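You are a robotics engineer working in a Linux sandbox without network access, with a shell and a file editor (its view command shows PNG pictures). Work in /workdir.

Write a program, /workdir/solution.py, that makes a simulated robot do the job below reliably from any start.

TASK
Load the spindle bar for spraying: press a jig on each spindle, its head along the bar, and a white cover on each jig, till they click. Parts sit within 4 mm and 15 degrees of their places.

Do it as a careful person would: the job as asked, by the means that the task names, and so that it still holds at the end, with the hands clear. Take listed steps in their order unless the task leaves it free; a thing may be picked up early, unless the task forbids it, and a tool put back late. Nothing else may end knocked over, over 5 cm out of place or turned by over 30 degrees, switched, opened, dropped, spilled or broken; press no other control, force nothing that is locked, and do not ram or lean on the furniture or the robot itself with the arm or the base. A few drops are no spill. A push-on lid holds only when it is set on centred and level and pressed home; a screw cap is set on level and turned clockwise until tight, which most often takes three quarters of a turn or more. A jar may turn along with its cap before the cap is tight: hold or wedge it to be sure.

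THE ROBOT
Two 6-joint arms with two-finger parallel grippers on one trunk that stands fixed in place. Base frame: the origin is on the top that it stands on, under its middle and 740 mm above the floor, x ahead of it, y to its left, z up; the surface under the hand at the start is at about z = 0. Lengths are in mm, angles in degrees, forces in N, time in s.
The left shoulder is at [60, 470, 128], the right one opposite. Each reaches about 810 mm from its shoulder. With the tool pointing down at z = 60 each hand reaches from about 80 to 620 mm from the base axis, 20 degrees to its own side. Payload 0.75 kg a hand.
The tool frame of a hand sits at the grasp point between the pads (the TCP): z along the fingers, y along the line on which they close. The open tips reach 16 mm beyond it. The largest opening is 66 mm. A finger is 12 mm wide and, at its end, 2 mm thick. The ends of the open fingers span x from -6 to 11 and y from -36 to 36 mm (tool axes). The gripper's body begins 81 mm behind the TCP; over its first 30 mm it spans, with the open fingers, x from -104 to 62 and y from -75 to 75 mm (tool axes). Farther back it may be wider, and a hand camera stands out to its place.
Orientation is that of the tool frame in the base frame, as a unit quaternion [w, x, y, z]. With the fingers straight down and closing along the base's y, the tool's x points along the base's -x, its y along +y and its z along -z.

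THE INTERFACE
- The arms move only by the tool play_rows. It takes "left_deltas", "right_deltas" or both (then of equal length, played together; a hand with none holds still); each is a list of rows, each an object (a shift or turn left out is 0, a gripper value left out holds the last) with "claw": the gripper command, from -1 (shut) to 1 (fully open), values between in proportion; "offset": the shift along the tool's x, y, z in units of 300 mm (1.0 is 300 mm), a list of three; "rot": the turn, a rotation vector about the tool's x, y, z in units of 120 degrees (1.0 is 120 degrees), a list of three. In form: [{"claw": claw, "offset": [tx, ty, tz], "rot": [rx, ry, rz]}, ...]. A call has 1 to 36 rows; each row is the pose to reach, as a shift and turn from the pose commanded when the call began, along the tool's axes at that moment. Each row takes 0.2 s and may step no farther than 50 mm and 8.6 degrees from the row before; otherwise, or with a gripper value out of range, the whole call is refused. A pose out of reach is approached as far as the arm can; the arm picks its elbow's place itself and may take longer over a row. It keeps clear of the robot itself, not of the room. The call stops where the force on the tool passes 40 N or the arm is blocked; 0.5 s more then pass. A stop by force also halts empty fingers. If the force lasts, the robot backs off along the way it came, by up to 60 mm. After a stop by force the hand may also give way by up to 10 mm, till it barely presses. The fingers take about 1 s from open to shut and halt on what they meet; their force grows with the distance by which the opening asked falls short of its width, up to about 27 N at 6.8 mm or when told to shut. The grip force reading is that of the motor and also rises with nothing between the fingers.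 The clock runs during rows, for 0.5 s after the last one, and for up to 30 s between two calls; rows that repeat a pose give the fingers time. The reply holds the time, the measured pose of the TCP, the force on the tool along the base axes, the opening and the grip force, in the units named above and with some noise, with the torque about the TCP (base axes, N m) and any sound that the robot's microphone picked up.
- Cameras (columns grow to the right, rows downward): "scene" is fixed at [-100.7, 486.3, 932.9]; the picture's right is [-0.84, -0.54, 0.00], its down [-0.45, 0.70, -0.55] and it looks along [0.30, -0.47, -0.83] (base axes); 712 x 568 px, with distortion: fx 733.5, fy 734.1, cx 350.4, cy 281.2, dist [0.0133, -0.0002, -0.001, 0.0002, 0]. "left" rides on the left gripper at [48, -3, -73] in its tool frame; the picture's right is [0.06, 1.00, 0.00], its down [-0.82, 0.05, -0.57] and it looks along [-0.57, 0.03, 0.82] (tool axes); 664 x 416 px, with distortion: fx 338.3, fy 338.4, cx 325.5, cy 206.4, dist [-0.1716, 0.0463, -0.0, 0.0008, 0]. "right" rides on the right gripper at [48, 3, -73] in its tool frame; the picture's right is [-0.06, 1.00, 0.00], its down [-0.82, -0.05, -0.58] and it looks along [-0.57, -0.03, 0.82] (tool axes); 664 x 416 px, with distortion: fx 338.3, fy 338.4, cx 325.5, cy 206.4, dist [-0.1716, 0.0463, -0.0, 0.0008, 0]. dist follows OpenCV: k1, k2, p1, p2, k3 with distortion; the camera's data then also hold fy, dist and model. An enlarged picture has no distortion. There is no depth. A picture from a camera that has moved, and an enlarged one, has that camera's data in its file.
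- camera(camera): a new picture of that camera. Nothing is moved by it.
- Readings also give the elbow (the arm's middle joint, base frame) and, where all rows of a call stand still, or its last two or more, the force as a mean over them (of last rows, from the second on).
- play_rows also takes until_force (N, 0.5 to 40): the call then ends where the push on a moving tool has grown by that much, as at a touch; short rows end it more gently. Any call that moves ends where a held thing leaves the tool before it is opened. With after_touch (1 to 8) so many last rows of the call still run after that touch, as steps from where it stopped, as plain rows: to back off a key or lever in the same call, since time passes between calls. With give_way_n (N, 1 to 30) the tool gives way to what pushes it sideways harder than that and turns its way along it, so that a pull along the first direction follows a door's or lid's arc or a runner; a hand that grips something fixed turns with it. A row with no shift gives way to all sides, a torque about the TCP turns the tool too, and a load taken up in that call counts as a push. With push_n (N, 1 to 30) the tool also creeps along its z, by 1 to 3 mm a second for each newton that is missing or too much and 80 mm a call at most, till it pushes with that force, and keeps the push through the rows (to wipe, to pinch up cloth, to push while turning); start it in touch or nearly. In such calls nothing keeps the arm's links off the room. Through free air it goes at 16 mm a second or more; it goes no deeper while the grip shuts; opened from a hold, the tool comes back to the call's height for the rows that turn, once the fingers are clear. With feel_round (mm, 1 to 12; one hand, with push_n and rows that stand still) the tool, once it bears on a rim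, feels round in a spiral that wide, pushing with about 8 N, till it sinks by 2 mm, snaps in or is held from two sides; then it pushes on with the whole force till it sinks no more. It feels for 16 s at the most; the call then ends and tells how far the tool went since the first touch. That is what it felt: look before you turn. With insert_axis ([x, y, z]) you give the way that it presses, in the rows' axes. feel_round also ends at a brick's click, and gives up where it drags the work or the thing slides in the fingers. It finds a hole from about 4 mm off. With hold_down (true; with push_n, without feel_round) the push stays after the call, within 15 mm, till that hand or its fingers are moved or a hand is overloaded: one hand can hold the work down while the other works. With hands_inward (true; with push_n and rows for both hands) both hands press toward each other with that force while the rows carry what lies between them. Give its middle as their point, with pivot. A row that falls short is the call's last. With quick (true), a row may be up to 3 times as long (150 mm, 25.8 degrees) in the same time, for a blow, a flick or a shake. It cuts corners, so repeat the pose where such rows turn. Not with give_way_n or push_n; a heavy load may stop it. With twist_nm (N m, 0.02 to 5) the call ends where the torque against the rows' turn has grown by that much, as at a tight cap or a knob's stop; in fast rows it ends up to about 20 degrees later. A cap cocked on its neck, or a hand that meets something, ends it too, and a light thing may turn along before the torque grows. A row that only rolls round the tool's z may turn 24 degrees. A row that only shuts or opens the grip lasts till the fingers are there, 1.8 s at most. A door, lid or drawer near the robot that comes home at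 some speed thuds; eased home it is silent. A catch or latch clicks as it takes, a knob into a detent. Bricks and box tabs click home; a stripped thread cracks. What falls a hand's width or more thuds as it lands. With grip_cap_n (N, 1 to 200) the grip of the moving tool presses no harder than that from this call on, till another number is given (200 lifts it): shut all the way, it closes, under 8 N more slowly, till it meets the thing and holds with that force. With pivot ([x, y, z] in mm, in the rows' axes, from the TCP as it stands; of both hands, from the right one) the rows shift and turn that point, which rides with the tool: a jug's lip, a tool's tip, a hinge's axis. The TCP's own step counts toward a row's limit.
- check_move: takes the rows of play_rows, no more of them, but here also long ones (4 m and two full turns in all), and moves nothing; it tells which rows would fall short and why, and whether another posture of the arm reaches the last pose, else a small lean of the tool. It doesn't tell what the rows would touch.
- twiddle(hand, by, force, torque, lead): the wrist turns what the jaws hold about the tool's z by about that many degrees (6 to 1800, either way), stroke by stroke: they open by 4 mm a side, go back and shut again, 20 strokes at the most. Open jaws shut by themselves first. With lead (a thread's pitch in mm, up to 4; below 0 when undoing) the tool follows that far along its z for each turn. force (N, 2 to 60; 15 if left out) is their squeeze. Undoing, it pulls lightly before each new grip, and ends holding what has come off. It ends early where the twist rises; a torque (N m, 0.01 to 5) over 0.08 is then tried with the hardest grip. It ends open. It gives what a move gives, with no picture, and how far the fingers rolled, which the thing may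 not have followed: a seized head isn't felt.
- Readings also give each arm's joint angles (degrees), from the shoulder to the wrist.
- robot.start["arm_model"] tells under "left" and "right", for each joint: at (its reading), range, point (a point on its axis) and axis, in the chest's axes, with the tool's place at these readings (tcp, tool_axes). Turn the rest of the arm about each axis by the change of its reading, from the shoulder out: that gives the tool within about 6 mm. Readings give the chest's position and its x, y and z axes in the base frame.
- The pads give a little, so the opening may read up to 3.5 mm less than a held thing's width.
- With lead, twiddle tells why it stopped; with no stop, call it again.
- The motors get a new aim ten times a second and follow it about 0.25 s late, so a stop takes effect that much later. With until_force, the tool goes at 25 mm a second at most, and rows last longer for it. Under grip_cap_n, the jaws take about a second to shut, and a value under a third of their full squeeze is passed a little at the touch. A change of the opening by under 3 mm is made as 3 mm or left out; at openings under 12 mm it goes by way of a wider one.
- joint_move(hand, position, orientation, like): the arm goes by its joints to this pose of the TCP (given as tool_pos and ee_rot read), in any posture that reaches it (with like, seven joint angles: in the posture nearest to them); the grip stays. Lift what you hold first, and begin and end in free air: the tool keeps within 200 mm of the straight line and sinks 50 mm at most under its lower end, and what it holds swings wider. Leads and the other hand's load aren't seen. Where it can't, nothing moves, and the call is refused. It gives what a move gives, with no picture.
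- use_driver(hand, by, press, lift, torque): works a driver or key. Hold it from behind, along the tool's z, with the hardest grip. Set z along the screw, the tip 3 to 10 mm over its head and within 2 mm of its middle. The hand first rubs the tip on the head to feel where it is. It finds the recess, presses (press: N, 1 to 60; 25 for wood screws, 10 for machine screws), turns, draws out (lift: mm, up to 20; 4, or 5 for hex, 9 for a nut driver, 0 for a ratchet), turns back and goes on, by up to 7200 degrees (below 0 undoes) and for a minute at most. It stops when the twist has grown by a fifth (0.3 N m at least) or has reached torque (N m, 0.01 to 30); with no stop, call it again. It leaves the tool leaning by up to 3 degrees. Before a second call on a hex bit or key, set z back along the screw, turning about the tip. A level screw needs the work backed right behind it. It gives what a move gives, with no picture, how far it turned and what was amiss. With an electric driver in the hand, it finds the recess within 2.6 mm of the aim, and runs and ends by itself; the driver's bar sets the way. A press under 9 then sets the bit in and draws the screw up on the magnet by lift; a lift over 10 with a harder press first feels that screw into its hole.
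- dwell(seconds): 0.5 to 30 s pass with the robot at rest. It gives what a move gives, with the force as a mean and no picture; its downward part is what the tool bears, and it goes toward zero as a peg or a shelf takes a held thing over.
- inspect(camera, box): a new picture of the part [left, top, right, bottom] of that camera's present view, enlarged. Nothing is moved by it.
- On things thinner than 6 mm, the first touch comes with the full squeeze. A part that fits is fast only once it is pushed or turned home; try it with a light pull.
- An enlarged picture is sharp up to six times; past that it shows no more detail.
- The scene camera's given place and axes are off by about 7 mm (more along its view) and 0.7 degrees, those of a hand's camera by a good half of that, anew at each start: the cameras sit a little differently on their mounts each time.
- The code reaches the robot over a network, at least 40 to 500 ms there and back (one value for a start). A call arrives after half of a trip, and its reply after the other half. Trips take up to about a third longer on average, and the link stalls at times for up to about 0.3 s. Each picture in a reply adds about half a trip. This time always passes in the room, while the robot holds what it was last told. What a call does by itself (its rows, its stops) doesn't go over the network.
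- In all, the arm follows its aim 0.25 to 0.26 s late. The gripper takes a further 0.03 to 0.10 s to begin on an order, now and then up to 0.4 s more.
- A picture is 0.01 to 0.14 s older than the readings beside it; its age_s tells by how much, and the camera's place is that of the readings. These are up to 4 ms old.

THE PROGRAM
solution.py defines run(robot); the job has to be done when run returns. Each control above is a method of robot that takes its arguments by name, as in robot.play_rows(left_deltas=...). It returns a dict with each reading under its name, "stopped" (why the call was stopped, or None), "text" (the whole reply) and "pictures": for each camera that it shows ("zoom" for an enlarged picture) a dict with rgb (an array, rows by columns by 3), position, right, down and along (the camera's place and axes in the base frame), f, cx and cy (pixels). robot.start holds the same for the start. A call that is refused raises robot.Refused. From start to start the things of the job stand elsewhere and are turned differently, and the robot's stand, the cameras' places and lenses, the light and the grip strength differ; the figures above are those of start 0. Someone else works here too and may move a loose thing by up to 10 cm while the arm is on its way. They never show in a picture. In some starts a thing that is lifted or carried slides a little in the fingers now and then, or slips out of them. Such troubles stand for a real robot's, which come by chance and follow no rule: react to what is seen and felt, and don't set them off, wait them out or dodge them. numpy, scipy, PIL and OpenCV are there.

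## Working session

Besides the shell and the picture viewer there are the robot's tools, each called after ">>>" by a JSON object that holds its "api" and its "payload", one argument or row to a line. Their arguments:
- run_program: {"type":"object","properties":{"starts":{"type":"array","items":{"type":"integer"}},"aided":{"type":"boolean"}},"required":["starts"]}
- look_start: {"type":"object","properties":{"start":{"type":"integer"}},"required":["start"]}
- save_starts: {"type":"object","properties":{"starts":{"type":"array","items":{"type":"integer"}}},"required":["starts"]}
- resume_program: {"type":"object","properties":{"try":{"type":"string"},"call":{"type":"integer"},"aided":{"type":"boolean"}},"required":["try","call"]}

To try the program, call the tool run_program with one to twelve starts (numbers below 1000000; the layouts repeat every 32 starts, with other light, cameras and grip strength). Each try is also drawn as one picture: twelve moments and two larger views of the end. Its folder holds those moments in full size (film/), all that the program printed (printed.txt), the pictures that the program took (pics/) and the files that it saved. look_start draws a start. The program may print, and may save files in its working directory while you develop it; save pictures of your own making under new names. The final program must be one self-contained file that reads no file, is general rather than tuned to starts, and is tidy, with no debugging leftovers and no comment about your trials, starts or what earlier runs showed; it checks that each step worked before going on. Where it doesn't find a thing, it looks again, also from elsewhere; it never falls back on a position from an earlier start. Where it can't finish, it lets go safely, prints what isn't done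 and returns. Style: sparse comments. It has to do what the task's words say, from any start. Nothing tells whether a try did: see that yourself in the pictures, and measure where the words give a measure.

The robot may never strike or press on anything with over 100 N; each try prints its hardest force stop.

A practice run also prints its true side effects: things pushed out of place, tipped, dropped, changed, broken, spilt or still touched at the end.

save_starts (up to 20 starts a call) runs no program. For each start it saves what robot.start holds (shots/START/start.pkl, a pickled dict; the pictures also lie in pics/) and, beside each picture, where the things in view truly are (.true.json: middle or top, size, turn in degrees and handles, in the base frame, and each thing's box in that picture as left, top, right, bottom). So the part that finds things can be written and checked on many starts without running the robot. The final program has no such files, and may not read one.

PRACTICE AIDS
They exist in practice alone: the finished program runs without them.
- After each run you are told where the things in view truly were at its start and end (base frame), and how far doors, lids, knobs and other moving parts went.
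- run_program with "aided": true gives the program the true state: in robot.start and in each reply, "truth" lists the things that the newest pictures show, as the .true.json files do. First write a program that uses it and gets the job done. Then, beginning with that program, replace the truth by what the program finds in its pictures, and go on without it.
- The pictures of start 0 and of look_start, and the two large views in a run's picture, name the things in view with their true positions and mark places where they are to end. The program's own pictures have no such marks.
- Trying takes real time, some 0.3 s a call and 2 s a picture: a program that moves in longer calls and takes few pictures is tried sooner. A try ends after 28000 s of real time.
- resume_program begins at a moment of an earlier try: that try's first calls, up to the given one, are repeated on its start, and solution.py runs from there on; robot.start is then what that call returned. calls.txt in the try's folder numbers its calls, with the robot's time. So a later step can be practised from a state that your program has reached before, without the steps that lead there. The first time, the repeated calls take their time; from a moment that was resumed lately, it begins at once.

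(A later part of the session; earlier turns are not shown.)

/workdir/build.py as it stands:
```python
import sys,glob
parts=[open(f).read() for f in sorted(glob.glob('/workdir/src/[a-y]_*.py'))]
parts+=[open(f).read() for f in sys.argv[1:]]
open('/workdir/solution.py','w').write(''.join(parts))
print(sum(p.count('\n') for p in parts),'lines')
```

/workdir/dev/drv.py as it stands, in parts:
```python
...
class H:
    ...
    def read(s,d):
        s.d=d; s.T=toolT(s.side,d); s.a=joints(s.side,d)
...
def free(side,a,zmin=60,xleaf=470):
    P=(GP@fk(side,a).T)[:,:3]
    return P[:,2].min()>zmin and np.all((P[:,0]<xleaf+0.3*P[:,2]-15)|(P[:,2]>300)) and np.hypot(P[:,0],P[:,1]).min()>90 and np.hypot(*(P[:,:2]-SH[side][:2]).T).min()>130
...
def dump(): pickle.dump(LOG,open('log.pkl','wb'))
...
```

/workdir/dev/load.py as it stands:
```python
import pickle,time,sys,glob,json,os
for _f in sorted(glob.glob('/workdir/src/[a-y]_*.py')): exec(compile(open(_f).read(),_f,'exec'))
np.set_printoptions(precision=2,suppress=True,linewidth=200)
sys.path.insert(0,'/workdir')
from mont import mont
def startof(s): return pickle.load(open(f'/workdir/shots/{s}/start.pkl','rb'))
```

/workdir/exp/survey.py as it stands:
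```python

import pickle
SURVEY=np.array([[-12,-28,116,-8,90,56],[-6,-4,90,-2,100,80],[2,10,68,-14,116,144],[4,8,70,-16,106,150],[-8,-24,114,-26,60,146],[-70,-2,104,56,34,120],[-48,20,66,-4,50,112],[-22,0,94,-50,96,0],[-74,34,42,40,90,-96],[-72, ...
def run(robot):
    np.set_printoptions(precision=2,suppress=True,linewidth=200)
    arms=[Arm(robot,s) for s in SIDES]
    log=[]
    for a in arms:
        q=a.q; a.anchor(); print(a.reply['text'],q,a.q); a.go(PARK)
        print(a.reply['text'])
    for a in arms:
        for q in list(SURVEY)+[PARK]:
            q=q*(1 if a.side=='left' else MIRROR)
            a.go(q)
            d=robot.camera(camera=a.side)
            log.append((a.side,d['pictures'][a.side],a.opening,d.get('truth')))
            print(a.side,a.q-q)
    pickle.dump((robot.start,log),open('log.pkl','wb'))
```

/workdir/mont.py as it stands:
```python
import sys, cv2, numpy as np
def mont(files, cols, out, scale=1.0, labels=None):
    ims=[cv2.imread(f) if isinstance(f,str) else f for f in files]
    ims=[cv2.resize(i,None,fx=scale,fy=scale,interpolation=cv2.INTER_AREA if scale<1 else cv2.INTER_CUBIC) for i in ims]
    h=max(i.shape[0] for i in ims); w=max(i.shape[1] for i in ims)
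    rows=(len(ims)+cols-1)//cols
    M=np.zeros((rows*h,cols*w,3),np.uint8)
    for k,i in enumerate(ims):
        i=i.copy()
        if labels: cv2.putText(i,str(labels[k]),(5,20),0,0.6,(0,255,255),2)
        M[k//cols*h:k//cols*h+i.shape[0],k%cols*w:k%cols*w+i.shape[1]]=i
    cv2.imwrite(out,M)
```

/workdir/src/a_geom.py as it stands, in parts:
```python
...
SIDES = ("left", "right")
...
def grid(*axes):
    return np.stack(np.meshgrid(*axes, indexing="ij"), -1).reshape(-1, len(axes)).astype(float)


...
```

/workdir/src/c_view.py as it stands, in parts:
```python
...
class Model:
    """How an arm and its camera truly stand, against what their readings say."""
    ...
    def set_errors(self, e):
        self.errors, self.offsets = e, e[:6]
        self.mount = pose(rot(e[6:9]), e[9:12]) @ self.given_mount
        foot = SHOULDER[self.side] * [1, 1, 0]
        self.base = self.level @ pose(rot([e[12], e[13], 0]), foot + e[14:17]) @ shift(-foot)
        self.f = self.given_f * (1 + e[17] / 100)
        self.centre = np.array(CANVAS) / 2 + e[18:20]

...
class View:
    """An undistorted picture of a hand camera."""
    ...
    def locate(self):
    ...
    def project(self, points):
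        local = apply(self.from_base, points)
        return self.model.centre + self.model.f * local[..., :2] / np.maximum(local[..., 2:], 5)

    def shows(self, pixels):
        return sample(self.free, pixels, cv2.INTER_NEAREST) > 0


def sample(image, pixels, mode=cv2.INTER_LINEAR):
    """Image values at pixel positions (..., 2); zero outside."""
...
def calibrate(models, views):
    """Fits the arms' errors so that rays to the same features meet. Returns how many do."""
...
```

```bash
cd /workdir && head -c 900 runs/008_start0/printed.txt; head -5 runs/008_start0/calls.txt; cat >> dev/load.py <<'EOF'
def survey(path):
    start,log=pickle.load(open(path+'/log.pkl','rb'))
    models={s:Model(s,start) for s in SIDES}
    views=[View(p,models[s],o) for s,p,o,t in log]
    return start,log,models,views
def bgr(a): return np.ascontiguousarray(a[...,::-1])
EOF
cat > t.py <<'EOF'
exec(open('dev/load.py').read())
start,log,models,views=survey('runs/008_start0')
t=time.time(); n=calibrate(list(models.values()),views); print(n,time.time()-t)
for m in models.values(): print(m.errors)
print(pickle.load(open('cal0.pkl','rb')))
print(log[0][3][:2]); print(log[0][1].keys())
mont([bgr(v.rgb*(0.6+0.4*v.free[...,None])).astype(np.uint8) for v in views],5,'v/a.png',0.4,list(range(28)))
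EOF
python t.py
```

```text
clock: 0.8
left_tool_pos: [395.3, 327.1, 212.2]
left_ee_rot: [-0.009, 0.002, 1.0, 0.004]
left_force: [-0.1, -0.3, 1.1]
left_moment: [0.01, -0.03, -0.01]
left_opening: 66.0
left_finger_force: 0.1
left_joint angles: [23.1, 1.8, 0.0, 90.9, -0.1, 88.5, 22.9]
left_elbow: [123.1, 442.9, 426.1]
right_tool_pos: [342.5, -83.4, 235.3]
right_ee_rot: [-0.005, -0.003, 1.0, -0.005]
right_force: [-3.2, -3.6, -2.4]
right_moment: [0.12, -0.14, -0.03]
right_opening: 66.0
right_finger_force: 0.0
right_joint angles: [53.8, 27.0, 0.0, 50.2, 0.1, 103.7, 53.4]
right_elbow: [171.9, -316.7, 368.1]
chest position: [0.0, -0.0, 128.0]
chest axes: [[1.0, 0.0, 0.0], [0.0, 1.0, 0.0], [0.0, 0.0, 1.0]] [-23.15   1.53  90.84   0.15  88.45 -22.93] [-23.09   1.76  90.93   0.02  88.43 -22.87]
clock: 3.1
left_tool_pos: [277.3, 469.6, 318.9]
left_ee_rot: [0.082, -0.001, 0.997, -0.001]
left_force: [3.3, -0.3, 3.2]
left_moment:1 0.8 s joint_move
2 3.1 s play_rows
3 4.0 s joint_move
4 6.3 s play_rows
5 8.4 s play_rows
2730 6.043433427810669
[-0.61  0.12 -0.15  1.68  0.26  1.87  0.07 -0.18  0.02  2.74 -4.3   0.37  0.08  0.04 -0.09 -0.73 -0.28 -0.13 -0.17 -0.23]
[ 0.47  0.32 -0.06 -1.21  0.13  4.48  0.03 -0.04  0.04  3.   -0.59 -4.62 -0.03 -0.04  0.09  0.73  0.28 -0.3  -0.42 -0.17]
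(array([-0.69,  0.29, -0.26,  1.67,  0.23,  1.8 ,  0.05, -0.19,  0.02,  2.64, -4.36, -0.07,  0.5 ,  0.27, -0.04, -1.21,  0.13,  4.42, -0.04, -0.08,  0.04,  3.79, -0.61, -5.56]), {'left': array([[  0.06,  -0.82,  -0.57,  47.64],
       [  1.  ,   0.05,   0.04,  -2.41],
       [ -0.  ,  -0.57,   0.82, -73.04],
       [  0.  ,   0.  ,   0.  ,   1.  ]]), 'right': array([[ -0.06,  -0.82,  -0.57,  47.3 ],
       [  1.  ,  -0.05,  -0.03,   2.52],
       [ -0.  ,  -0.57,   0.82, -73.46],
       [  0.  ,   0.  ,   0.  ,   1.  ]])})
[{'name': 'clean jig', 'centre': [356.0, 349.0, 8.0], 'size': [66.0, 20.0, 100.0], 'yaw': -166.0, 'tilt': 87, 'foot_top_z': [-4.0, 21.0]}, {'name': 'clean jig', 'centre': [158.0, 91.0, 8.0], 'size': [66.0, 20.0, 100.0], 'yaw': 85.0, 'tilt': 87, 'foot_top_z': [-4.0, 21.0]}]
dict_keys(['position', 'right', 'down', 'along', 'f', 'cx', 'cy', 'fy', 'dist', 'model', 'age_s', 'rgb'])
```

View /workdir/v/a.png

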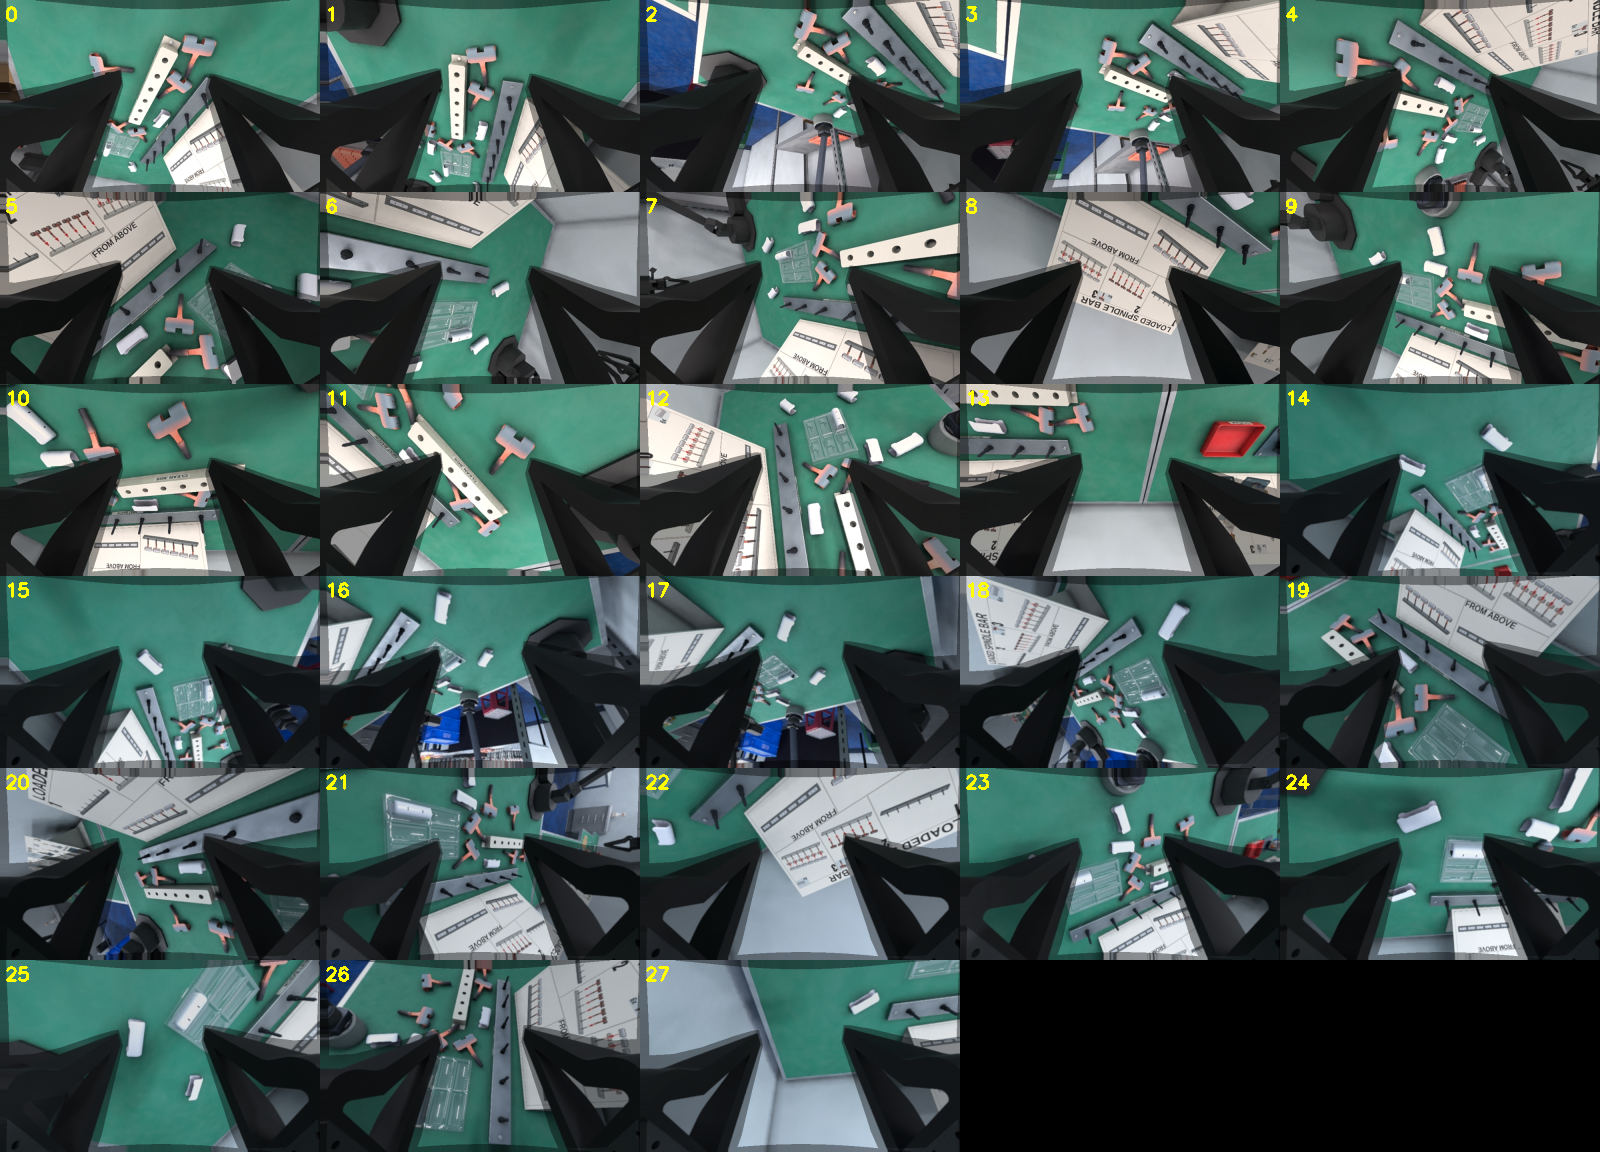

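```bash
cd /workdir && sed -i 's/; print(a.reply\[.text.\],q,a.q)//; /print(/d' exp/survey.py && cat exp/survey.py | tail -14 && python build.py exp/survey.py
```

```text
SURVEY=np.array([[-12,-28,116,-8,90,56],[-6,-4,90,-2,100,80],[2,10,68,-14,116,144],[4,8,70,-16,106,150],[-8,-24,114,-26,60,146],[-70,-2,104,56,34,120],[-48,20,66,-4,50,112],[-22,0,94,-50,96,0],[-74,34,42,40,90,-96],[-72,-22,106,-20,72,-66],[-72,-30,128,2,72,-58],[-70,-28,124,0,66,-116],[-28,-6,106,-64,60,-76]],float)
def run(robot):
    np.set_printoptions(precision=2,suppress=True,linewidth=200)
    arms=[Arm(robot,s) for s in SIDES]
    log=[]
    for a in arms:
        q=a.q; a.anchor(); a.go(PARK)
    for a in arms:
        for q in list(SURVEY)+[PARK]:
            q=q*(1 if a.side=='left' else MIRROR)
            a.go(q)
            d=robot.camera(camera=a.side)
            log.append((a.side,d['pictures'][a.side],a.opening,d.get('truth')))
    pickle.dump((robot.start,log),open('log.pkl','wb'))
512 lines
```

>>> {"api": "run_program", "payload": {
  "starts": [1,2,5,7,8,13,14,20,25,27],
  "aided": true
}}

```text
start 1: the program ran to its end; ended at 93 s after 67 calls; force stops 0; side effects: none; picture: runs/009_start1/film.png
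truly, at the start (base frame, mm): clean jig middle [435.0, 311.0, 19.0], turned 141.0 degrees; clean jig middle [298.0, 408.0, 9.0], turned 118.0 degrees; clean jig middle [259.0, 416.0, 8.0], turned 31.0 degrees; clean jig middle [365.0, 166.0, 15.0], turned -55.0 degrees; clean jig middle [370.0, 333.0, 8.0], turned 128.0 degrees; clean jig middle [157.0, 2.0, 8.0], turned -167.0 degrees; bare cover middle [385.0, 53.0, 12.0], turned 83.0 degrees; bare cover middle [327.0, -161.0, 20.0], turned -90.0 degrees; bare cover middle [302.0, -289.0, 12.0], turned 92.0 degrees; bare cover middle [231.0, -298.0, 12.0], turned 123.0 degrees; bare cover middle [213.0, 188.0, 12.0], turned -63.0 degrees; bare cover middle [243.0, -161.0, 20.0], turned -90.0 degrees; supply blister tray middle [285.0, -120.0, 8.0], turned -90.0 degrees; leaflet middle [599.0, -10.0, 133.0], turned -92.0 degrees
truly, at the end (base frame, mm): clean jig middle [435.0, 311.0, 19.0], turned 141.0 degrees; clean jig middle [298.0, 408.0, 9.0], turned 118.0 degrees; clean jig middle [259.0, 416.0, 8.0], turned 31.0 degrees; clean jig middle [365.0, 166.0, 15.0], turned -55.0 degrees; clean jig middle [370.0, 333.0, 8.0], turned 128.0 degrees; clean jig middle [157.0, 2.0, 8.0], turned -167.0 degrees; bare cover middle [385.0, 53.0, 12.0], turned 83.0 degrees; bare cover middle [327.0, -161.0, 20.0], turned -90.0 degrees; bare cover middle [302.0, -289.0, 12.0], turned 92.0 degrees; bare cover middle [231.0, -298.0, 12.0], turned 123.0 degrees; bare cover middle [213.0, 188.0, 12.0], turned -63.0 degrees; bare cover middle [243.0, -161.0, 20.0], turned -90.0 degrees

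start 2: the program ran to its end; ended at 94 s after 68 calls; force stops 0; side effects: none; picture: runs/009_start2/film.png
truly, at the start (base frame, mm): clean jig middle [434.0, 204.0, 30.0], turned -95.0 degrees; clean jig middle [441.0, 358.0, 50.0], turned -149.0 degrees; clean jig middle [376.0, 35.0, 8.0], turned -162.0 degrees; clean jig middle [189.0, 19.0, 8.0], turned -26.0 degrees; clean jig middle [142.0, 289.0, 8.0], turned 62.0 degrees; clean jig middle [375.0, 124.0, 15.0], turned 134.0 degrees; bare cover middle [162.0, 57.0, 12.0], turned -122.0 degrees; bare cover middle [177.0, -88.0, 12.0], turned -101.0 degrees; bare cover middle [285.0, 12.0, 12.0], turned 94.0 degrees; bare cover middle [335.0, -194.0, 20.0], turned -86.0 degrees; bare cover middle [219.0, -227.0, 12.0], turned 84.0 degrees; bare cover middle [293.0, -197.0, 20.0], turned -86.0 degrees; supply blister tray middle [332.0, -153.0, 8.0], turned -86.0 degrees; leaflet middle [588.0, 62.0, 133.0], turned -86.0 degrees
truly, at the end (base frame, mm): clean jig middle [434.0, 204.0, 30.0], turned -95.0 degrees; clean jig middle [441.0, 358.0, 50.0], turned -149.0 degrees; clean jig middle [376.0, 35.0, 8.0], turned -162.0 degrees; clean jig middle [189.0, 19.0, 8.0], turned -26.0 degrees; clean jig middle [142.0, 289.0, 8.0], turned 62.0 degrees; clean jig middle [375.0, 124.0, 15.0], turned 134.0 degrees; bare cover middle [162.0, 57.0, 12.0], turned -122.0 degrees; bare cover middle [177.0, -88.0, 12.0], turned -101.0 degrees; bare cover middle [285.0, 12.0, 12.0], turned 94.0 degrees; bare cover middle [335.0, -194.0, 20.0], turned -86.0 degrees; bare cover middle [219.0, -227.0, 12.0], turned 84.0 degrees; bare cover middle [293.0, -197.0, 20.0], turned -86.0 degrees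; supply blister tray middle [332.0, -153.0, 8.0], turned -86.0 degrees

start 5: the program ran to its end; ended at 96 s after 67 calls; force stops 0; side effects: none; picture: runs/009_start5/film.png
truly, at the start (base frame, mm): clean jig middle [317.0, 159.0, 15.0], turned -27.0 degrees; clean jig middle [114.0, 244.0, 28.0], turned 71.0 degrees; clean jig middle [357.0, 304.0, 8.0], turned -96.0 degrees; clean jig middle [174.0, 169.0, 9.0], turned 155.0 degrees; clean jig middle [155.0, 249.0, 8.0], turned 94.0 degrees; clean jig middle [231.0, -38.0, 8.0], turned -102.0 degrees; bare cover middle [324.0, -3.0, 12.0], turned 65.0 degrees; bare cover middle [34.0, -210.0, 12.0], turned -9.0 degrees; bare cover middle [113.0, 52.0, 12.0], turned -174.0 degrees; bare cover middle [91.0, -70.0, 12.0], turned -104.0 degrees; bare cover middle [339.0, -150.0, 12.0], turned 85.0 degrees; bare cover middle [175.0, -315.0, 12.0], turned -7.0 degrees; leaflet middle [549.0, -49.0, 133.0], turned -96.0 degrees; supply blister tray middle [235.0, -170.0, 8.0], turned -90.0 degrees
truly, at the end (base frame, mm): clean jig middle [317.0, 159.0, 15.0], turned -27.0 degrees; clean jig middle [114.0, 244.0, 28.0], turned 71.0 degrees; clean jig middle [357.0, 304.0, 8.0], turned -96.0 degrees; clean jig middle [174.0, 169.0, 9.0], turned 155.0 degrees; clean jig middle [155.0, 249.0, 8.0], turned 94.0 degrees; clean jig middle [231.0, -38.0, 8.0], turned -102.0 degrees; bare cover middle [324.0, -3.0, 12.0], turned 65.0 degrees; bare cover middle [34.0, -210.0, 12.0], turned -9.0 degrees; bare cover middle [113.0, 52.0, 12.0], turned -174.0 degrees; bare cover middle [91.0, -70.0, 12.0], turned -104.0 degrees; bare cover middle [339.0, -150.0, 12.0], turned 85.0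 degrees; bare cover middle [175.0, -315.0, 12.0], turned -7.0 degrees; scrap tray middle [350.0, 750.0, 15.0], turned -90.0 degrees; supply blister tray middle [235.0, -170.0, 8.0], turned -90.0 degrees

start 7: the program ran to its end; ended at 104 s after 67 calls; force stops 0; side effects: none; picture: runs/009_start7/film.png
truly, at the start (base frame, mm): clean jig middle [252.0, 311.0, 8.0], turned -179.0 degrees; clean jig middle [192.0, 26.0, 8.0], turned -161.0 degrees; clean jig middle [126.0, -130.0, 9.0], turned -136.0 degrees; clean jig middle [389.0, 317.0, 8.0], turned 110.0 degrees; clean jig middle [281.0, 375.0, 8.0], turned 68.0 degrees; clean jig middle [134.0, 197.0, 8.0], turned 38.0 degrees; bare cover middle [224.0, 206.0, 12.0], turned 107.0 degrees; bare cover middle [268.0, -376.0, 12.0], turned 86.0 degrees; bare cover middle [373.0, 14.0, 12.0], turned -67.0 degrees; bare cover middle [421.0, -324.0, 12.0], turned 62.0 degrees; bare cover middle [299.0, -8.0, 15.0], turned 127.0 degrees; bare cover middle [148.0, -167.0, 12.0], turned -4.0 degrees; supply blister tray middle [285.0, -170.0, 8.0], turned -90.0 degrees; leaflet middle [563.0, -56.0, 133.0], turned -90.0 degrees
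truly, at the end (base frame, mm): clean jig middle [252.0, 311.0, 8.0], turned -179.0 degrees; clean jig middle [192.0, 26.0, 8.0], turned -161.0 degrees; clean jig middle [126.0, -130.0, 9.0], turned -136.0 degrees; clean jig middle [389.0, 317.0, 8.0], turned 110.0 degrees; clean jig middle [281.0, 375.0, 8.0], turned 68.0 degrees; clean jig middle [134.0, 197.0, 8.0], turned 38.0 degrees; bare cover middle [224.0, 206.0, 12.0], turned 107.0 degrees; bare cover middle [268.0, -376.0, 12.0], turned 86.0 degrees; bare cover middle [373.0, 14.0, 12.0], turned -67.0 degrees; bare cover middle [421.0, -324.0, 12.0], turned 62.0 degrees; bare cover middle [299.0, -8.0, 15.0], turned 127.0 degrees; bare cover middle [148.0, -167.0, 12.0], turned -4.0 degrees; supply blister tray middle [285.0, -170.0, 8.0], turned -90.0 degrees; scrap tray middle [400.0, 750.0, 15.0], turned -90.0 degrees

start 8: the program ran to its end; ended at 97 s after 67 calls; force stops 0; side effects: none; picture: runs/009_start8/film.png
truly, at the start (base frame, mm): clean jig middle [245.0, 361.0, 8.0], turned 160.0 degrees; clean jig middle [168.0, 199.0, 8.0], turned 8.0 degrees; clean jig middle [357.0, 212.0, 9.0], turned -2.0 degrees; clean jig middle [381.0, 44.0, 8.0], turned -12.0 degrees; clean jig middle [402.0, 285.0, 50.0], turned -149.0 degrees; clean jig middle [382.0, 148.0, 18.0], turned 127.0 degrees; bare cover middle [114.0, 95.0, 12.0], turned -171.0 degrees; bare cover middle [477.0, -297.0, 12.0], turned -145.0 degrees; bare cover middle [243.0, 0.0, 12.0], turned -7.0 degrees; bare cover middle [107.0, -12.0, 12.0], turned -160.0 degrees; bare cover middle [131.0, -211.0, 12.0], turned -74.0 degrees; bare cover middle [215.0, 66.0, 12.0], turned 11.0 degrees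; supply blister tray middle [285.0, -120.0, 8.0], turned -90.0 degrees; leaflet middle [582.0, 85.0, 133.0], turned -97.0 degrees
truly, at the end (base frame, mm): clean jig middle [245.0, 361.0, 8.0], turned 160.0 degrees; clean jig middle [168.0, 199.0, 8.0], turned 8.0 degrees; clean jig middle [357.0, 212.0, 9.0], turned -2.0 degrees; clean jig middle [381.0, 44.0, 8.0], turned -12.0 degrees; clean jig middle [402.0, 285.0, 50.0], turned -149.0 degrees; clean jig middle [382.0, 148.0, 18.0], turned 127.0 degrees; bare cover middle [114.0, 95.0, 12.0], turned -171.0 degrees; bare cover middle [477.0, -297.0, 12.0], turned -145.0 degrees; bare cover middle [243.0, 0.0, 12.0], turned -7.0 degrees; bare cover middle [107.0, -12.0, 12.0], turned -160.0 degrees; bare cover middle [131.0, -211.0, 12.0], turned -74.0 degrees; bare cover middle [215.0, 66.0, 12.0], turned 11.0 degrees

start 13: the program ran to its end; ended at 110 s after 66 calls; force stops 0; side effects: none; picture: runs/009_start13/film.png
truly, at the start (base frame, mm): clean jig middle [450.0, 378.0, 8.0], turned 155.0 degrees; clean jig middle [243.0, 222.0, 8.0], turned -6.0 degrees; clean jig middle [385.0, 310.0, 8.0], turned -40.0 degrees; clean jig middle [112.0, 182.0, 8.0], turned -65.0 degrees; clean jig middle [401.0, 155.0, 33.0], turned 171.0 degrees; clean jig middle [139.0, -138.0, 8.0], turned 87.0 degrees; bare cover middle [382.0, 124.0, 12.0], turned 88.0 degrees; bare cover middle [164.0, -248.0, 12.0], turned 131.0 degrees; bare cover middle [296.0, 28.0, 12.0], turned 97.0 degrees; bare cover middle [141.0, 72.0, 12.0], turned 124.0 degrees; bare cover middle [438.0, -266.0, 12.0], turned -37.0 degrees; bare cover middle [256.0, -159.0, 20.0], turned -89.0 degrees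; supply blister tray middle [298.0, -119.0, 8.0], turned -89.0 degrees
truly, at the end (base frame, mm): clean jig middle [450.0, 378.0, 8.0], turned 155.0 degrees; clean jig middle [243.0, 222.0, 8.0], turned -6.0 degrees; clean jig middle [385.0, 310.0, 8.0], turned -40.0 degrees; clean jig middle [112.0, 182.0, 8.0], turned -65.0 degrees; clean jig middle [401.0, 155.0, 33.0], turned 171.0 degrees; clean jig middle [139.0, -138.0, 8.0], turned 87.0 degrees; bare cover middle [382.0, 124.0, 12.0], turned 88.0 degrees; bare cover middle [164.0, -248.0, 12.0], turned 131.0 degrees; bare cover middle [296.0, 28.0, 12.0], turned 97.0 degrees; bare cover middle [141.0, 72.0, 12.0], turned 124.0 degrees; bare cover middle [438.0, -266.0, 12.0], turned -37.0 degrees; bare cover middle [256.0, -159.0, 20.0], turned -89.0 degrees

start 14: the program ran to its end; ended at 112 s after 67 calls; force stops 0; side effects: none; picture: runs/009_start14/film.png
truly, at the start (base frame, mm): clean jig middle [320.0, 275.0, 8.0], turned -22.0 degrees; clean jig middle [228.0, 359.0, 10.0], turned -139.0 degrees; clean jig middle [78.0, 119.0, 8.0], turned -15.0 degrees; clean jig middle [254.0, 452.0, 10.0], turned -144.0 degrees; clean jig middle [264.0, 6.0, 8.0], turned 83.0 degrees; clean jig middle [245.0, 60.0, 55.0], turned 0.0 degrees; bare cover middle [159.0, 87.0, 12.0], turned -97.0 degrees; bare cover middle [329.0, 34.0, 12.0], turned 112.0 degrees; bare cover middle [95.0, -98.0, 12.0], turned -60.0 degrees; bare cover middle [78.0, -217.0, 12.0], turned 106.0 degrees; bare cover middle [168.0, -11.0, 12.0], turned 95.0 degrees; bare cover middle [396.0, -323.0, 12.0], turned -3.0 degrees; supply blister tray middle [235.0, -170.0, 8.0], turned -90.0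 degrees; leaflet middle [559.0, 69.0, 133.0], turned -92.0 degrees
truly, at the end (base frame, mm): clean jig middle [320.0, 275.0, 8.0], turned -22.0 degrees; clean jig middle [228.0, 359.0, 10.0], turned -139.0 degrees; clean jig middle [78.0, 119.0, 8.0], turned -15.0 degrees; clean jig middle [254.0, 452.0, 10.0], turned -144.0 degrees; clean jig middle [264.0, 6.0, 8.0], turned 83.0 degrees; clean jig middle [245.0, 60.0, 55.0], turned 0.0 degrees; bare cover middle [159.0, 87.0, 12.0], turned -97.0 degrees; bare cover middle [329.0, 34.0, 12.0], turned 112.0 degrees; bare cover middle [95.0, -98.0, 12.0], turned -60.0 degrees; bare cover middle [78.0, -217.0, 12.0], turned 106.0 degrees; bare cover middle [168.0, -11.0, 12.0], turned 95.0 degrees; bare cover middle [396.0, -323.0, 12.0], turned -3.0 degrees; scrap tray middle [350.0, 750.0, 15.0], turned -90.0 degrees; supply blister tray middle [235.0, -170.0, 8.0], turned -90.0 degrees

start 20: the program ran to its end; ended at 113 s after 67 calls; force stops 0; side effects: none; picture: runs/009_start20/film.png
truly, at the start (base frame, mm): clean jig middle [353.0, 367.0, 31.0], turned 168.0 degrees; clean jig middle [355.0, 108.0, 8.0], turned 155.0 degrees; clean jig middle [329.0, -25.0, 8.0], turned -93.0 degrees; clean jig middle [310.0, 362.0, 12.0], turned 158.0 degrees; clean jig middle [295.0, 104.0, 55.0], turned -3.0 degrees; clean jig middle [134.0, 135.0, 8.0], turned 43.0 degrees; bare cover middle [199.0, -72.0, 12.0], turned 89.0 degrees; bare cover middle [120.0, -114.0, 12.0], turned 152.0 degrees; bare cover middle [204.0, 26.0, 12.0], turned -31.0 degrees; bare cover middle [388.0, -92.0, 12.0], turned 86.0 degrees; bare cover middle [273.0, -358.0, 12.0], turned -115.0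 degrees; bare cover middle [243.0, -211.0, 20.0], turned -90.0 degrees; supply blister tray middle [285.0, -170.0, 8.0], turned -90.0 degrees; leaflet middle [582.0, 63.0, 133.0], turned -91.0 degrees
truly, at the end (base frame, mm): clean jig middle [353.0, 367.0, 31.0], turned 168.0 degrees; clean jig middle [355.0, 108.0, 8.0], turned 155.0 degrees; clean jig middle [329.0, -25.0, 8.0], turned -93.0 degrees; clean jig middle [310.0, 362.0, 12.0], turned 158.0 degrees; clean jig middle [295.0, 104.0, 55.0], turned -3.0 degrees; clean jig middle [134.0, 135.0, 8.0], turned 43.0 degrees; bare cover middle [199.0, -72.0, 12.0], turned 89.0 degrees; bare cover middle [120.0, -114.0, 12.0], turned 152.0 degrees; bare cover middle [204.0, 26.0, 12.0], turned -31.0 degrees; bare cover middle [388.0, -92.0, 12.0], turned 86.0 degrees; bare cover middle [273.0, -358.0, 12.0], turned -115.0 degrees; bare cover middle [243.0, -211.0, 20.0], turned -90.0 degrees; supply blister tray middle [285.0, -170.0, 8.0], turned -90.0 degrees; scrap tray middle [400.0, 750.0, 15.0], turned -90.0 degrees

start 25: the program ran to its end; ended at 122 s after 68 calls; force stops 0; side effects: none; picture: runs/009_start25/film.png
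truly, at the start (base frame, mm): clean jig middle [182.0, 171.0, 8.0], turned -131.0 degrees; clean jig middle [441.0, 423.0, 8.0], turned -8.0 degrees; clean jig middle [196.0, 47.0, 8.0], turned -82.0 degrees; clean jig middle [424.0, 406.0, 19.0], turned -8.0 degrees; clean jig middle [230.0, 25.0, 8.0], turned 112.0 degrees; clean jig middle [181.0, 324.0, 8.0], turned 82.0 degrees; bare cover middle [376.0, -166.0, 12.0], turned -92.0 degrees; bare cover middle [100.0, -12.0, 12.0], turned -102.0 degrees; bare cover middle [332.0, -308.0, 12.0], turned 17.0 degrees; bare cover middle [285.0, -160.0, 20.0], turned -90.0 degrees; bare cover middle [323.0, 71.0, 17.0], turned -142.0 degrees; bare cover middle [64.0, -92.0, 12.0], turned 17.0 degrees; supply blister tray middle [285.0, -120.0, 8.0], turned -90.0 degrees; leaflet middle [584.0, 52.0, 133.0], turned -85.0 degrees
truly, at the end (base frame, mm): clean jig middle [182.0, 171.0, 8.0], turned -131.0 degrees; clean jig middle [441.0, 423.0, 8.0], turned -8.0 degrees; clean jig middle [196.0, 47.0, 8.0], turned -82.0 degrees; clean jig middle [424.0, 406.0, 19.0], turned -8.0 degrees; clean jig middle [230.0, 25.0, 8.0], turned 112.0 degrees; clean jig middle [181.0, 324.0, 8.0], turned 82.0 degrees; bare cover middle [376.0, -166.0, 12.0], turned -92.0 degrees; bare cover middle [100.0, -12.0, 12.0], turned -102.0 degrees; bare cover middle [332.0, -308.0, 12.0], turned 17.0 degrees; bare cover middle [285.0, -160.0, 20.0], turned -90.0 degrees; bare cover middle [323.0, 71.0, 17.0], turned -142.0 degrees; bare cover middle [64.0, -92.0, 12.0], turned 17.0 degrees

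start 27: the program ran to its end; ended at 125 s after 68 calls; force stops 0; side effects: none; picture: runs/009_start27/film.png
truly, at the start (base frame, mm): clean jig middle [371.0, 27.0, 8.0], turned -35.0 degrees; clean jig middle [377.0, 322.0, 8.0], turned 143.0 degrees; clean jig middle [312.0, 79.0, 33.0], turned -174.0 degrees; clean jig middle [355.0, 382.0, 8.0], turned 171.0 degrees; clean jig middle [127.0, 191.0, 8.0], turned 3.0 degrees; bare cover middle [185.0, 25.0, 12.0], turned -95.0 degrees; bare cover middle [384.0, -108.0, 12.0], turned -95.0 degrees; bare cover middle [151.0, -154.0, 12.0], turned 57.0 degrees; bare cover middle [261.0, 3.0, 12.0], turned -168.0 degrees; bare cover middle [243.0, -79.0, 20.0], turned -90.0 degrees; bare cover middle [375.0, -281.0, 12.0], turned -37.0 degrees; supply blister tray middle [285.0, -120.0, 8.0], turned -90.0 degrees; leaflet middle [581.0, 59.0, 133.0], turned -95.0 degrees
truly, at the end (base frame, mm): clean jig middle [371.0, 27.0, 8.0], turned -35.0 degrees; clean jig middle [377.0, 322.0, 8.0], turned 143.0 degrees; clean jig middle [225.0, 183.0, 8.0], turned -31.0 degrees; clean jig middle [312.0, 79.0, 33.0], turned -174.0 degrees; clean jig middle [355.0, 382.0, 8.0], turned 171.0 degrees; clean jig middle [127.0, 191.0, 8.0], turned 3.0 degrees; bare cover middle [185.0, 25.0, 12.0], turned -95.0 degrees; bare cover middle [384.0, -108.0, 12.0], turned -95.0 degrees; bare cover middle [151.0, -154.0, 12.0], turned 57.0 degrees; bare cover middle [261.0, 3.0, 12.0], turned -168.0 degrees; bare cover middle [243.0, -79.0, 20.0], turned -90.0 degrees; bare cover middle [375.0, -281.0, 12.0], turned -37.0 degrees
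```

```bash
cd /workdir && cat >> dev/load.py <<'EOF'
def surveyed(s):
    path=sorted(glob.glob(f'/workdir/runs/00[89]_start{s}'))[-1]
    start,log,models,views=survey(path)
    if os.path.exists(path+'/cal.pkl'):
        for m,e in zip(models.values(),pickle.load(open(path+'/cal.pkl','rb'))): m.set_errors(e)
        for v in views: v.locate()
    else:
        n=calibrate(list(models.values()),views); print(s,'calibrated',n)
        pickle.dump([m.errors for m in models.values()],open(path+'/cal.pkl','wb'))
    truth={}
    for *_,t in log:
        for o in t or []: truth[(o['name'],*np.round(o['centre']))]=o
    return models,views,list(truth.values())
STARTS=[0,1,2,5,7,8,13,14,20,25,27]
EOF
cat > t.py <<'EOF'
exec(open('dev/load.py').read())
ims=[]
for s in STARTS:
    models,views,truth=surveyed(s)
    ims+=[bgr(views[1].rgb[60:420,160:640]),bgr(views[26].rgb[:360,160:640])]
    print(sorted(set(o['name'] for o in truth)))
mont(ims,6,'v/a.png',0.66,[s for s in STARTS for k in (0,1)])
EOF
python t.py
```

```text
0 calibrated 2730
['bare cover', 'clean jig', 'leaflet', 'supply blister tray']
1 calibrated 2348
['bare cover', 'clean jig', 'leaflet', 'supply blister tray']
2 calibrated 1753
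['bare cover', 'clean jig', 'leaflet', 'supply blister tray']
5 calibrated 2106
['bare cover', 'clean jig', 'leaflet', 'scrap tray', 'supply blister tray']
7 calibrated 2788
['bare cover', 'clean jig', 'leaflet', 'scrap tray', 'supply blister tray']
8 calibrated 2861
['bare cover', 'clean jig', 'leaflet', 'scrap tray', 'supply blister tray']
13 calibrated 2244
['bare cover', 'clean jig', 'leaflet', 'supply blister tray']
14 calibrated 3055
['bare cover', 'clean jig', 'leaflet', 'scrap tray', 'supply blister tray']
20 calibrated 2593
['bare cover', 'clean jig', 'leaflet', 'scrap tray', 'supply blister tray']
25 calibrated 2993
['bare cover', 'clean jig', 'leaflet', 'scrap tray', 'supply blister tray']
27 calibrated 2905
['bare cover', 'clean jig', 'leaflet', 'scrap tray', 'supply blister tray']
```

View /workdir/v/a.png

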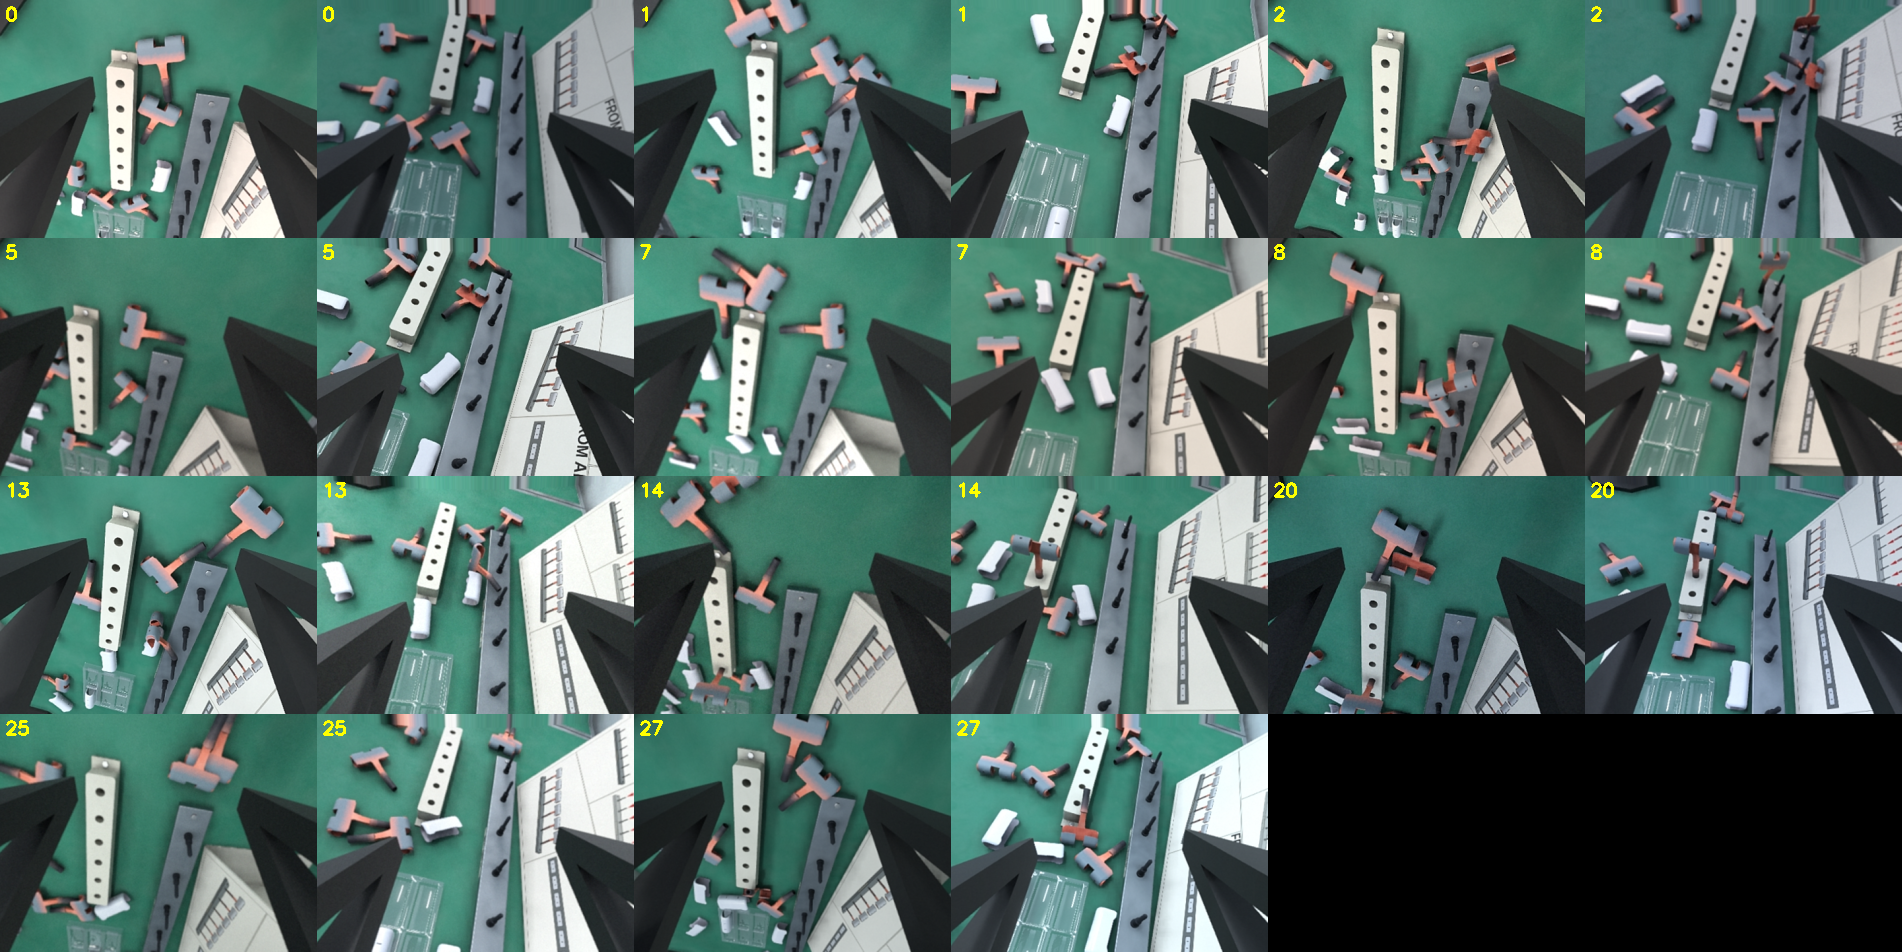

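```bash
cd /workdir && cat > t.py <<'EOF'
exec(open('dev/load.py').read())
import matplotlib
EOF
python t.py; cat > t.py <<'EOF'
exec(open('dev/load.py').read())
ims=[]
for s in STARTS:
    models,views,truth=surveyed(s)
    for side in SIDES:
        G=[];W=[];H=np.zeros((200,300))
        for v in views:
            if v.model.side!=side: continue
            px=v.project(grid(np.arange(100,450,10),np.arange(-400,450,10),[0])); c=sample(v.rgb,px[v.shows(px)]).astype(float)
            c=c[(c[:,1]>1.25*c[:,0])&(c[:,1]>0.95*c[:,2])]
            if len(c)<30: continue
            g=np.median(c,0); G.append(g)
            n=cv2.blur(v.rgb,(3,3))[v.free>0]/g*[55,125,100]
            a=(n[:,0]-n[:,1])/(n[:,0]+n[:,1]+10); l=n.mean(1)
            H+=np.histogram2d(l,a,bins=(200,300),range=((0,400),(-.6,.6)))[0]
            px=v.project(np.array([o['centre'] for o in truth if 'cover' in o['name']])); W+=list(sample(v.rgb,px[v.shows(px)])/g)
        G=np.array(G); print(s,side,np.median(G,0),G[:,1].min(),G[:,1].max(),'r/g',np.percentile(G[:,0]/G[:,1],[0,50,100]),'b/g',np.percentile(G[:,2]/G[:,1],[0,50,100]),'white',np.median(W,0))
        im=cv2.applyColorMap(np.uint8(np.clip(np.log1p(H[::-1])*32,0,255)),cv2.COLORMAP_INFERNO); im[:,150]=255; im[::50]=128
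        ims.append(im)
mont(ims,6,'v/a.png',1,[s for s in STARTS for k in (0,1)])
EOF
python t.py
```

```text
0 left [ 66.  133.5 112. ] 91.5 149.5 r/g [0.47 0.5  0.52] b/g [0.83 0.84 0.85] white [3.62 1.78 2.09]
0 right [ 58.  127.  114.5] 101.0 140.0 r/g [0.42 0.49 0.53] b/g [0.88 0.91 0.92] white [3.29 1.68 1.91]
1 left [ 63.  132.5 113.5] 119.0 147.0 r/g [0.45 0.48 0.5 ] b/g [0.85 0.86 0.87] white [3.52 1.75 2.14]
1 right [ 72. 138. 119.] 114.0 157.0 r/g [0.45 0.52 0.53] b/g [0.84 0.86 0.87] white [3.32 1.75 2.1 ]
2 left [ 60.   125.75 105.  ] 110.0 136.0 r/g [0.45 0.47 0.48] b/g [0.83 0.84 0.84] white [3.75 1.84 2.19]
2 right [ 63.5  128.25 118.5 ] 108.0 143.0 r/g [0.44 0.5  0.55] b/g [0.91 0.92 0.94] white [2.54 1.4  1.74]
5 left [ 54.  109.5  90.5] 103.0 125.0 r/g [0.47 0.49 0.51] b/g [0.82 0.83 0.84] white [3.79 1.93 2.4 ]
5 right [ 57.5 114.5  99. ] 100.0 127.0 r/g [0.46 0.51 0.54] b/g [0.85 0.86 0.91] white [3.28 1.78 2.23]
7 left [ 65.5 135.5 114. ] 117.0 164.0 r/g [0.47 0.48 0.5 ] b/g [0.83 0.84 0.85] white [3.56 1.73 2.13]
7 right [ 75.  141.5 117. ] 124.0 155.0 r/g [0.45 0.53 0.57] b/g [0.81 0.83 0.84] white [3.19 1.71 2.07]
8 left [ 61.5 122.5 100. ] 66.5 136.0 r/g [0.47 0.5  0.56] b/g [0.81 0.82 0.83] white [3.88 1.89 2.34]
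8 right [ 68.75 128.5  106.5 ] 109.0 150.0 r/g [0.46 0.54 0.6 ] b/g [0.82 0.84 0.85] white [2.94 1.69 2.  ]
13 left [ 59. 129. 111.] 105.0 154.0 r/g [0.44 0.46 0.49] b/g [0.85 0.86 0.87] white [3.75 1.82 2.2 ]
13 right [ 69.5 138.  119. ] 108.0 152.0 r/g [0.44 0.52 0.56] b/g [0.84 0.87 0.89] white [3.04 1.68 1.98]
14 left [ 53.5 112.5  93. ] 105.0 130.0 r/g [0.46 0.47 0.51] b/g [0.82 0.83 0.84] white [3.83 1.89 2.37]
14 right [ 61.5 128.  109. ] 116.0 139.0 r/g [0.45 0.49 0.53] b/g [0.85 0.86 0.88] white [3.48 1.85 2.23]
20 left [ 46.  106.5  97.5] 98.0 119.0 r/g [0.41 0.43 0.45] b/g [0.91 0.92 0.93] white [4.13 1.95 2.32]
20 right [ 57.  119.  112.5] 101.0 140.0 r/g [0.4  0.46 0.5 ] b/g [0.92 0.94 0.96] white [3.48 1.76 2.01]
25 left [ 53. 115.  97.] 100.0 128.0 r/g [0.44 0.46 0.47] b/g [0.83 0.84 0.85] white [3.83 1.86 2.33]
25 right [ 67.  134.  116.5] 119.0 163.0 r/g [0.44 0.52 0.55] b/g [0.85 0.87 0.88] white [3.23 1.75 2.09]
27 left [ 47.  105.5  91. ] 94.0 117.0 r/g [0.43 0.45 0.47] b/g [0.85 0.86 0.87] white [4.11 1.96 2.44]
27 right [ 60.5 126.5 114. ] 108.0 139.0 r/g [0.4  0.47 0.52] b/g [0.88 0.89 0.92] white [3.48 1.83 2.14]Traceback (most recent call last):
  File "/workdir/t.py", line 2, in <module>
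    import matplotlib
ModuleNotFoundError: No module named 'matplotlib'
```

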